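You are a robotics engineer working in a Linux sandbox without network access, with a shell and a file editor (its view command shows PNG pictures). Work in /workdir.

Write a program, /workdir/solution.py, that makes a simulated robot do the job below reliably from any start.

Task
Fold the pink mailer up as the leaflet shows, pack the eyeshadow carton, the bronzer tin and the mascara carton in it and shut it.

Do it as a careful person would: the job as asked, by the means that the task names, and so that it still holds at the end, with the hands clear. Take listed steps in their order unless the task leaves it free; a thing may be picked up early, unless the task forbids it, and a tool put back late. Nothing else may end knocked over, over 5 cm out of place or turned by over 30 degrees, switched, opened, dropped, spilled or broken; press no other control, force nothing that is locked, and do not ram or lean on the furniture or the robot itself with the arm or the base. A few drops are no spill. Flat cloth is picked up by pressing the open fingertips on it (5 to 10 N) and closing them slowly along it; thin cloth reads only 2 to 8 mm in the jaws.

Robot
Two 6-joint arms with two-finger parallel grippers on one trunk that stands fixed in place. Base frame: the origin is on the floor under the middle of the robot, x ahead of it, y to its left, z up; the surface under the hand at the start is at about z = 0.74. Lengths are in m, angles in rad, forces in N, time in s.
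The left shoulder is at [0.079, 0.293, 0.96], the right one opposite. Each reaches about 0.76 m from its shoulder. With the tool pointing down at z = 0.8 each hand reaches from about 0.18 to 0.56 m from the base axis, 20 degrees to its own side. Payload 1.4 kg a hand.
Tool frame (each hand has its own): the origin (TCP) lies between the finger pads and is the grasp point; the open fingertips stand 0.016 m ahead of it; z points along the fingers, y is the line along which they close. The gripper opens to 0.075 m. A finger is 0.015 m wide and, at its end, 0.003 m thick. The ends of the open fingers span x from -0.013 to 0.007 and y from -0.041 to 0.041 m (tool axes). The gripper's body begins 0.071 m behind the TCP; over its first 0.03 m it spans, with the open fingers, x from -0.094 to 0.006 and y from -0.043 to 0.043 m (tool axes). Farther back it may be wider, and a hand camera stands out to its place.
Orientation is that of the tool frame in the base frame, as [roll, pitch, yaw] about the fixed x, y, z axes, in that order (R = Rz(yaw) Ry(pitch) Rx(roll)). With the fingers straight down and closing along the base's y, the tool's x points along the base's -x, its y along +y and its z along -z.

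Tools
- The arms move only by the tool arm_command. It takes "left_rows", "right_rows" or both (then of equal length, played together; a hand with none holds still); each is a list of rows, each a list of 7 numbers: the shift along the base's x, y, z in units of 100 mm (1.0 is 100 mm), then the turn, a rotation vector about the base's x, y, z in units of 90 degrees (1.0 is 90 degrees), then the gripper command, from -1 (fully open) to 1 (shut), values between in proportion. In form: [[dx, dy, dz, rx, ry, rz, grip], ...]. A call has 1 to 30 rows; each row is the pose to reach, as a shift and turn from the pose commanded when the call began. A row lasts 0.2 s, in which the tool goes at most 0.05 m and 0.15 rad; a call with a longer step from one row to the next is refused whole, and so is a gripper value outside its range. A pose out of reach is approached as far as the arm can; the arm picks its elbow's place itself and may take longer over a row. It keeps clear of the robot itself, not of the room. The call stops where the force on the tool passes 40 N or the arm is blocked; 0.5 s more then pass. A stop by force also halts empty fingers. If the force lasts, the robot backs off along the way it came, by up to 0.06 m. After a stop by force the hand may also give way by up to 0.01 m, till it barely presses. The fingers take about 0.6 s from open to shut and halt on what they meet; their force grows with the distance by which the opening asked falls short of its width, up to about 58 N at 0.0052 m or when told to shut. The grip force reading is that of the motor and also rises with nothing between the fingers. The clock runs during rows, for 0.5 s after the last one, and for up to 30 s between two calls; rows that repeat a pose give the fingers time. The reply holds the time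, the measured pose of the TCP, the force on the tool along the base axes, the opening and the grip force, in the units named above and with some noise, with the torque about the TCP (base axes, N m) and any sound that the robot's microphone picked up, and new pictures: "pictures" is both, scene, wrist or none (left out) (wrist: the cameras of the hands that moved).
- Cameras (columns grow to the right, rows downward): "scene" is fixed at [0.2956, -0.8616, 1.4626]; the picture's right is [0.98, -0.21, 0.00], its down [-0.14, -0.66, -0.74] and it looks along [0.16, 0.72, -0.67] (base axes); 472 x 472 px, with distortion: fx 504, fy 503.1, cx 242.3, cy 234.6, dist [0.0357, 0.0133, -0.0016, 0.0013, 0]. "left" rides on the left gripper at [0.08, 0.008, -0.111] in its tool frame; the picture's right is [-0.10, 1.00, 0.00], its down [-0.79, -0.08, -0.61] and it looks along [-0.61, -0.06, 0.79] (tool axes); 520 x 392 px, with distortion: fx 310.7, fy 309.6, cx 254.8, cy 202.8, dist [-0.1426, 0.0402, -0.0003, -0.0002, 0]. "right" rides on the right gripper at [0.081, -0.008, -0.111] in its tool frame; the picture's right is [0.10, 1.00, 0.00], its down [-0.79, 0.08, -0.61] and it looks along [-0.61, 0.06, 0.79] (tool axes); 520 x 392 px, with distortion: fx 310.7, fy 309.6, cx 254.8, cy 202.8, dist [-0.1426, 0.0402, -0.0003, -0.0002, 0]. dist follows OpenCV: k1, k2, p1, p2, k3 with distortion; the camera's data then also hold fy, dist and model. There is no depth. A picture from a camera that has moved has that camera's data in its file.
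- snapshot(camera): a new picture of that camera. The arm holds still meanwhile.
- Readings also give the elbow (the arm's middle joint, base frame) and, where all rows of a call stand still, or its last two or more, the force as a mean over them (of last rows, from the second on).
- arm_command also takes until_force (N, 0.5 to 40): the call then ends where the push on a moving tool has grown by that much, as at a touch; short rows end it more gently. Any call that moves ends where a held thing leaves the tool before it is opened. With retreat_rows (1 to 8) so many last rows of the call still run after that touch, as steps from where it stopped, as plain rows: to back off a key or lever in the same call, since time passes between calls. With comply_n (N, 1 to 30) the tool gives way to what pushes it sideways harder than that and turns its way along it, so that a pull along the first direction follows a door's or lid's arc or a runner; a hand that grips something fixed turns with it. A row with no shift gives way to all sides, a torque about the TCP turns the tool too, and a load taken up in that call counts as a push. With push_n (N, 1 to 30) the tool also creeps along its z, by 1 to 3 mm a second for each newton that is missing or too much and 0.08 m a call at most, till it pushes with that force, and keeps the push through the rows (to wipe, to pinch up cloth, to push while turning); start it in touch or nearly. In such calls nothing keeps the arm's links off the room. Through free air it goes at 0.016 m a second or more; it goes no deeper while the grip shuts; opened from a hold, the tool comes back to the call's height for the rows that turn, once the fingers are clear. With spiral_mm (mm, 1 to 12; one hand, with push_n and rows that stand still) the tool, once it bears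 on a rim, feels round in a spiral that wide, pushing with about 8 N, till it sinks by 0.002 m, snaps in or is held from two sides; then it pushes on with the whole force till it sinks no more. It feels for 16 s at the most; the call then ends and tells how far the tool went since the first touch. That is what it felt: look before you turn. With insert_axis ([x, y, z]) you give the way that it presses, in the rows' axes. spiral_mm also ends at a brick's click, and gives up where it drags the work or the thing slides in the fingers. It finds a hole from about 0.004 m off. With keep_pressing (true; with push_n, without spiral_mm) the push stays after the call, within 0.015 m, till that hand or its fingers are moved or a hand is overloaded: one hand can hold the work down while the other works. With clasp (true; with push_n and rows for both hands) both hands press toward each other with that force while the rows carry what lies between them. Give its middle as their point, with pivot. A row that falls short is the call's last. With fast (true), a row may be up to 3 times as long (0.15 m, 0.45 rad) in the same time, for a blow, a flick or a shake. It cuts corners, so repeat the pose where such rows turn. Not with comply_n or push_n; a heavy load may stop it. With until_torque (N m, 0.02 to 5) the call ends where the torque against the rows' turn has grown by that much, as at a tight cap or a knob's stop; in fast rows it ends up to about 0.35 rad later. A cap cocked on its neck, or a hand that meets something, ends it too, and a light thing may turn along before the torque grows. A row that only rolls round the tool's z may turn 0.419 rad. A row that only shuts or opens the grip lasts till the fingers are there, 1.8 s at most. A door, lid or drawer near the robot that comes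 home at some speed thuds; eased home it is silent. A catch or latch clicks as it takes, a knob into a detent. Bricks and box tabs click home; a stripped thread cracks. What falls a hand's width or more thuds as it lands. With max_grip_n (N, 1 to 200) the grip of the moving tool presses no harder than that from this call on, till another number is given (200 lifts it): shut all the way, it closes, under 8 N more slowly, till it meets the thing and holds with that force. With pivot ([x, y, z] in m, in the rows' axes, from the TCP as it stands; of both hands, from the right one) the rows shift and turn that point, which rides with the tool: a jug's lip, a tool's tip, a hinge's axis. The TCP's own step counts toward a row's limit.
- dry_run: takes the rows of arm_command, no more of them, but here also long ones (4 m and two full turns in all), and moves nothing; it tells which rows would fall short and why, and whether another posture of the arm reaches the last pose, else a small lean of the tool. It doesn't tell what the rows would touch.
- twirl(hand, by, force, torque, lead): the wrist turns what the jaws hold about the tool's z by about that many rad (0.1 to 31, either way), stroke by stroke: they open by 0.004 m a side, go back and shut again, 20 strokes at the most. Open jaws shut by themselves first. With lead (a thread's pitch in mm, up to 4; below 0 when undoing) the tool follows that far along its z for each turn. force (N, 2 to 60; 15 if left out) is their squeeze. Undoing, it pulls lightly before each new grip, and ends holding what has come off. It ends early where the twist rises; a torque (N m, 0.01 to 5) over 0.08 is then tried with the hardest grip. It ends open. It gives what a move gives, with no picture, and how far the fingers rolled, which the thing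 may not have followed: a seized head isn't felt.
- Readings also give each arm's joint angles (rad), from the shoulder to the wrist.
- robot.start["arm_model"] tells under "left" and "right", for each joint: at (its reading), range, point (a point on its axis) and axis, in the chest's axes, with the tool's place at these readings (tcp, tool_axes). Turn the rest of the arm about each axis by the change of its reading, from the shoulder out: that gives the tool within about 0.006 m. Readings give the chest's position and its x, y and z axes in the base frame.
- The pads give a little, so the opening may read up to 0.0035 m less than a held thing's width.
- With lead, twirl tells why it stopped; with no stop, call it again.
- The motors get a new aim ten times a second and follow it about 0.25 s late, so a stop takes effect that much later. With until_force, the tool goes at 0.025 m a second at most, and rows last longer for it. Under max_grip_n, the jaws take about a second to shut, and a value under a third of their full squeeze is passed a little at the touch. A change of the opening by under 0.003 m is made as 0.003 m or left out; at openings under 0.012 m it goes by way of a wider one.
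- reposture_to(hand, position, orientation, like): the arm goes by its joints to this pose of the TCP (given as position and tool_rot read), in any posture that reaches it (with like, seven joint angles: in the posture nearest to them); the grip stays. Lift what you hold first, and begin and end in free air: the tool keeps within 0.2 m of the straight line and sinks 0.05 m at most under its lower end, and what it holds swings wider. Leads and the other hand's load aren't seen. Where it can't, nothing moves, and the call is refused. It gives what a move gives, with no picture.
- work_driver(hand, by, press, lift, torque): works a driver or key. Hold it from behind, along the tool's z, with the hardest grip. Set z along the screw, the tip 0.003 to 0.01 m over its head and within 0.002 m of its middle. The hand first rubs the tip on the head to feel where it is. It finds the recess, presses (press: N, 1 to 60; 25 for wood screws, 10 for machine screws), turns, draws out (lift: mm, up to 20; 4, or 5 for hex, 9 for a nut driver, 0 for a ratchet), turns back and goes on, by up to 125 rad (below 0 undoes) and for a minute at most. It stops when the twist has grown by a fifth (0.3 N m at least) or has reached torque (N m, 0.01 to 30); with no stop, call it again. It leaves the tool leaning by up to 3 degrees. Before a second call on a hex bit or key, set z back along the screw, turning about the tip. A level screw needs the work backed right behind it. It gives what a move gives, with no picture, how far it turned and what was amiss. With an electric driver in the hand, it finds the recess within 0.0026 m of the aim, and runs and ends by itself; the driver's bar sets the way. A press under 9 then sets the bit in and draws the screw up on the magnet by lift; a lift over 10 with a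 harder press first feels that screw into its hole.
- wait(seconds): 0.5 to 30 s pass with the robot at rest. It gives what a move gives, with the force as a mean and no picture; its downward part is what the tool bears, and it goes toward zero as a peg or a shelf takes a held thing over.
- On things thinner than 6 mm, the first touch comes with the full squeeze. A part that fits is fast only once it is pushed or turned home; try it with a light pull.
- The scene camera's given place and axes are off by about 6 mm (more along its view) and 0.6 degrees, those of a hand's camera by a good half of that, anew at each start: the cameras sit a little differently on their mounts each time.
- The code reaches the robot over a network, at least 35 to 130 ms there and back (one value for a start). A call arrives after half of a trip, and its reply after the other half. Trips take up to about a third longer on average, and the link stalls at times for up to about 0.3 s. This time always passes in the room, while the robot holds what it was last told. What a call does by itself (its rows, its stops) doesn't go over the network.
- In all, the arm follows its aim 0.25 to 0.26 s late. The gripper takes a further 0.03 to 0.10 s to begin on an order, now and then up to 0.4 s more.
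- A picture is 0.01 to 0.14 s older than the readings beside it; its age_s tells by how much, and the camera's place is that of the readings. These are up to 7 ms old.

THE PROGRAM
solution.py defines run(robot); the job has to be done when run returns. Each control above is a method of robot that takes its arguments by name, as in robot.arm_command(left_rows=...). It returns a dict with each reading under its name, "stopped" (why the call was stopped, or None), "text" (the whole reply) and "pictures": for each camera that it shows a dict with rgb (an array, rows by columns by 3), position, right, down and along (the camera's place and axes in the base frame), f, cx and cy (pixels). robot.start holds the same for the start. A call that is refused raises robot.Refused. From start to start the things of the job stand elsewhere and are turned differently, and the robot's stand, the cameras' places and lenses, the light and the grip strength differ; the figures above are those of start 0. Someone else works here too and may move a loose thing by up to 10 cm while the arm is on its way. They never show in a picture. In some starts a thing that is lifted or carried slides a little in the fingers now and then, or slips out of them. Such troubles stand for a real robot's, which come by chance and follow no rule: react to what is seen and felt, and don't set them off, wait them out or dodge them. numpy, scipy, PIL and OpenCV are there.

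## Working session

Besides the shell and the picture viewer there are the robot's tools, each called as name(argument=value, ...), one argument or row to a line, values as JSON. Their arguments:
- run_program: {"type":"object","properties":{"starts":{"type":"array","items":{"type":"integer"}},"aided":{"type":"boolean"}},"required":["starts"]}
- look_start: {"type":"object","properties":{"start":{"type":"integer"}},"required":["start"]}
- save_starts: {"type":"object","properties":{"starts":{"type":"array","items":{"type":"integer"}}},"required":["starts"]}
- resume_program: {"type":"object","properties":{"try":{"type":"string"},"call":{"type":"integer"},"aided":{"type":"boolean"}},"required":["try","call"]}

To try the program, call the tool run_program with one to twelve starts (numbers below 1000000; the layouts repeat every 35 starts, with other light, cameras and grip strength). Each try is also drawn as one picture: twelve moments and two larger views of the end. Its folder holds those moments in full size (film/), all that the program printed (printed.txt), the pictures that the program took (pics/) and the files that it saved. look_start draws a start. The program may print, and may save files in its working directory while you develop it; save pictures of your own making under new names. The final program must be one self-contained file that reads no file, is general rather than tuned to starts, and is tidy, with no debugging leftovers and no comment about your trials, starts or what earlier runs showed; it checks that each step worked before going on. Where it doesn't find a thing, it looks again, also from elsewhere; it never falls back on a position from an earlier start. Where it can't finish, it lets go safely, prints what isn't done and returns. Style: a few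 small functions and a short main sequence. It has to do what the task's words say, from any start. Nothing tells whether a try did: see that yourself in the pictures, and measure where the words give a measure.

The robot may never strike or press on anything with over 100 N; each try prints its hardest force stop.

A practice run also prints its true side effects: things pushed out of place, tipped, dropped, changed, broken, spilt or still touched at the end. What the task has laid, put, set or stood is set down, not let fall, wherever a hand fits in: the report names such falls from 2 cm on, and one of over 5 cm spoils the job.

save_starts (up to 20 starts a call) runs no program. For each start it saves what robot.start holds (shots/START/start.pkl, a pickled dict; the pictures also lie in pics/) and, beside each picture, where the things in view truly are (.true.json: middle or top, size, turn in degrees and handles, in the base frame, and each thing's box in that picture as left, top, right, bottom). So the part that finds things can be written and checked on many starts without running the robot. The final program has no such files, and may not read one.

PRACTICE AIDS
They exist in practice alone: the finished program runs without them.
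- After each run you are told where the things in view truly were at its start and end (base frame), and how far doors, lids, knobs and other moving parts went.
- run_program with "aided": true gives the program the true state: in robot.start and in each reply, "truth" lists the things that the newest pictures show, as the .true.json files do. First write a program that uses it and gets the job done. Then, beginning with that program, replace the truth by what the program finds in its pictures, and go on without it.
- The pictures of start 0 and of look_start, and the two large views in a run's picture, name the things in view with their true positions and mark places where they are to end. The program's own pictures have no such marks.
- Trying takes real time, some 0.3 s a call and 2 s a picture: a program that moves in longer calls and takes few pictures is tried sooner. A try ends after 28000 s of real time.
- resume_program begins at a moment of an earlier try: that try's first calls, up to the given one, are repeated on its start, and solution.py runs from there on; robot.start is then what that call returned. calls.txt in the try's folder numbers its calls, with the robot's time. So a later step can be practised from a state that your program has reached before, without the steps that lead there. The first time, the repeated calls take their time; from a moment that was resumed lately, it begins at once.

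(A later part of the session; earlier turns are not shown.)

View /workdir/runs/095_start117/film.png

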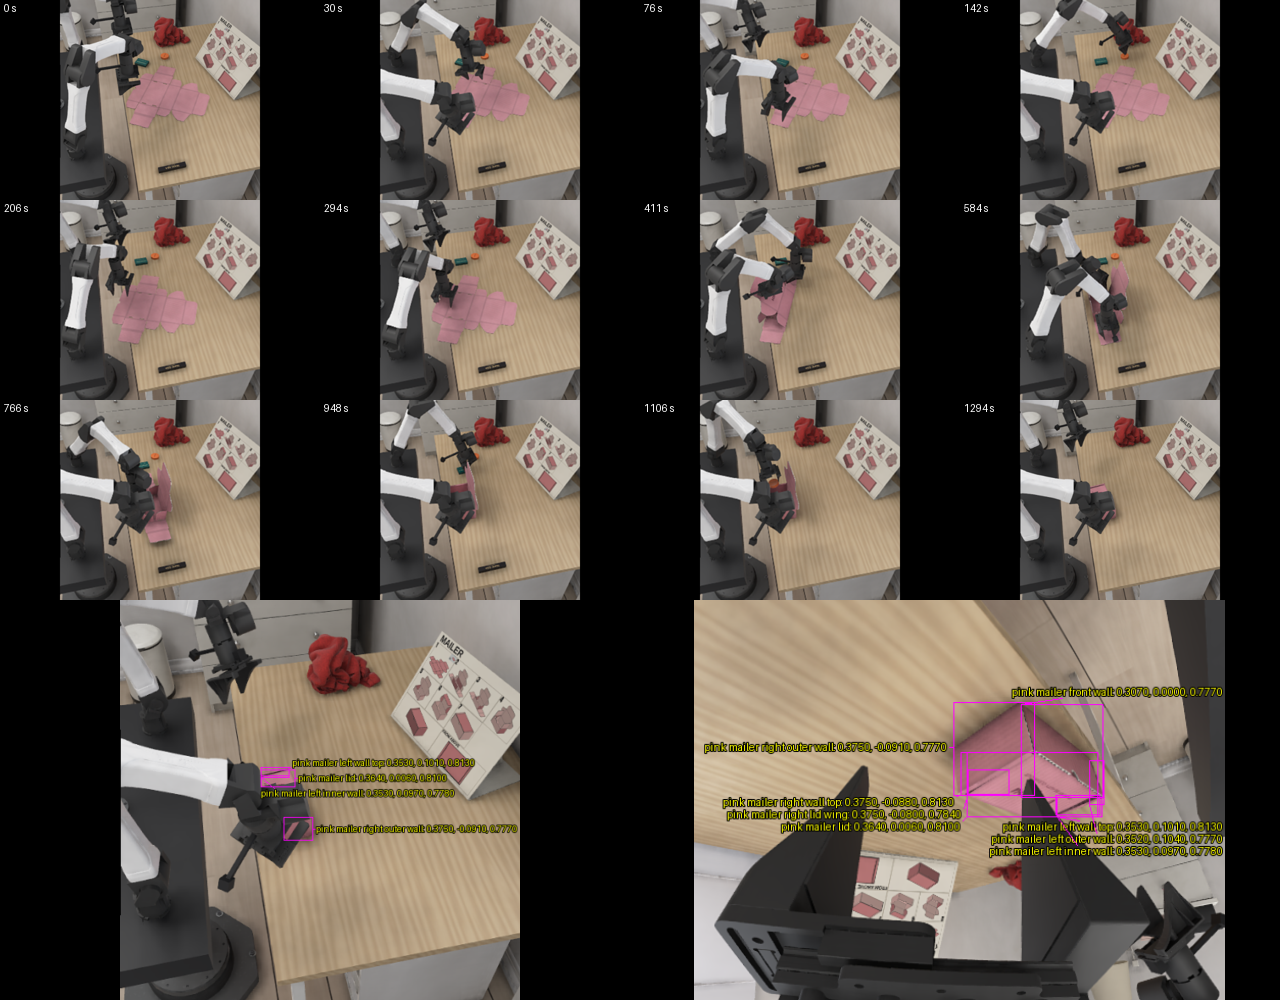

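```bash
cd /workdir; cmp solution.py runs/095_start128/solution.py && echo "solution.py is the program that was tried"; grep -n -E "^(import|from) " solution.py; grep -n "print(" solution.py
```

```text
solution.py is the program that was tried
2:import contextlib
3:import copy
4:import re
5:from collections import namedtuple
7:import cv2
8:import numpy as np
9:from scipy.optimize import least_squares
10:from scipy.spatial import cKDTree
11:from scipy.spatial.transform import Rotation
1894:        print('The mailer is folded, packed and shut.')
1897:        print(f'Stopped, as {trouble}. Not done: ' + ', '.join(name for name, _ in todo) + '.')
```

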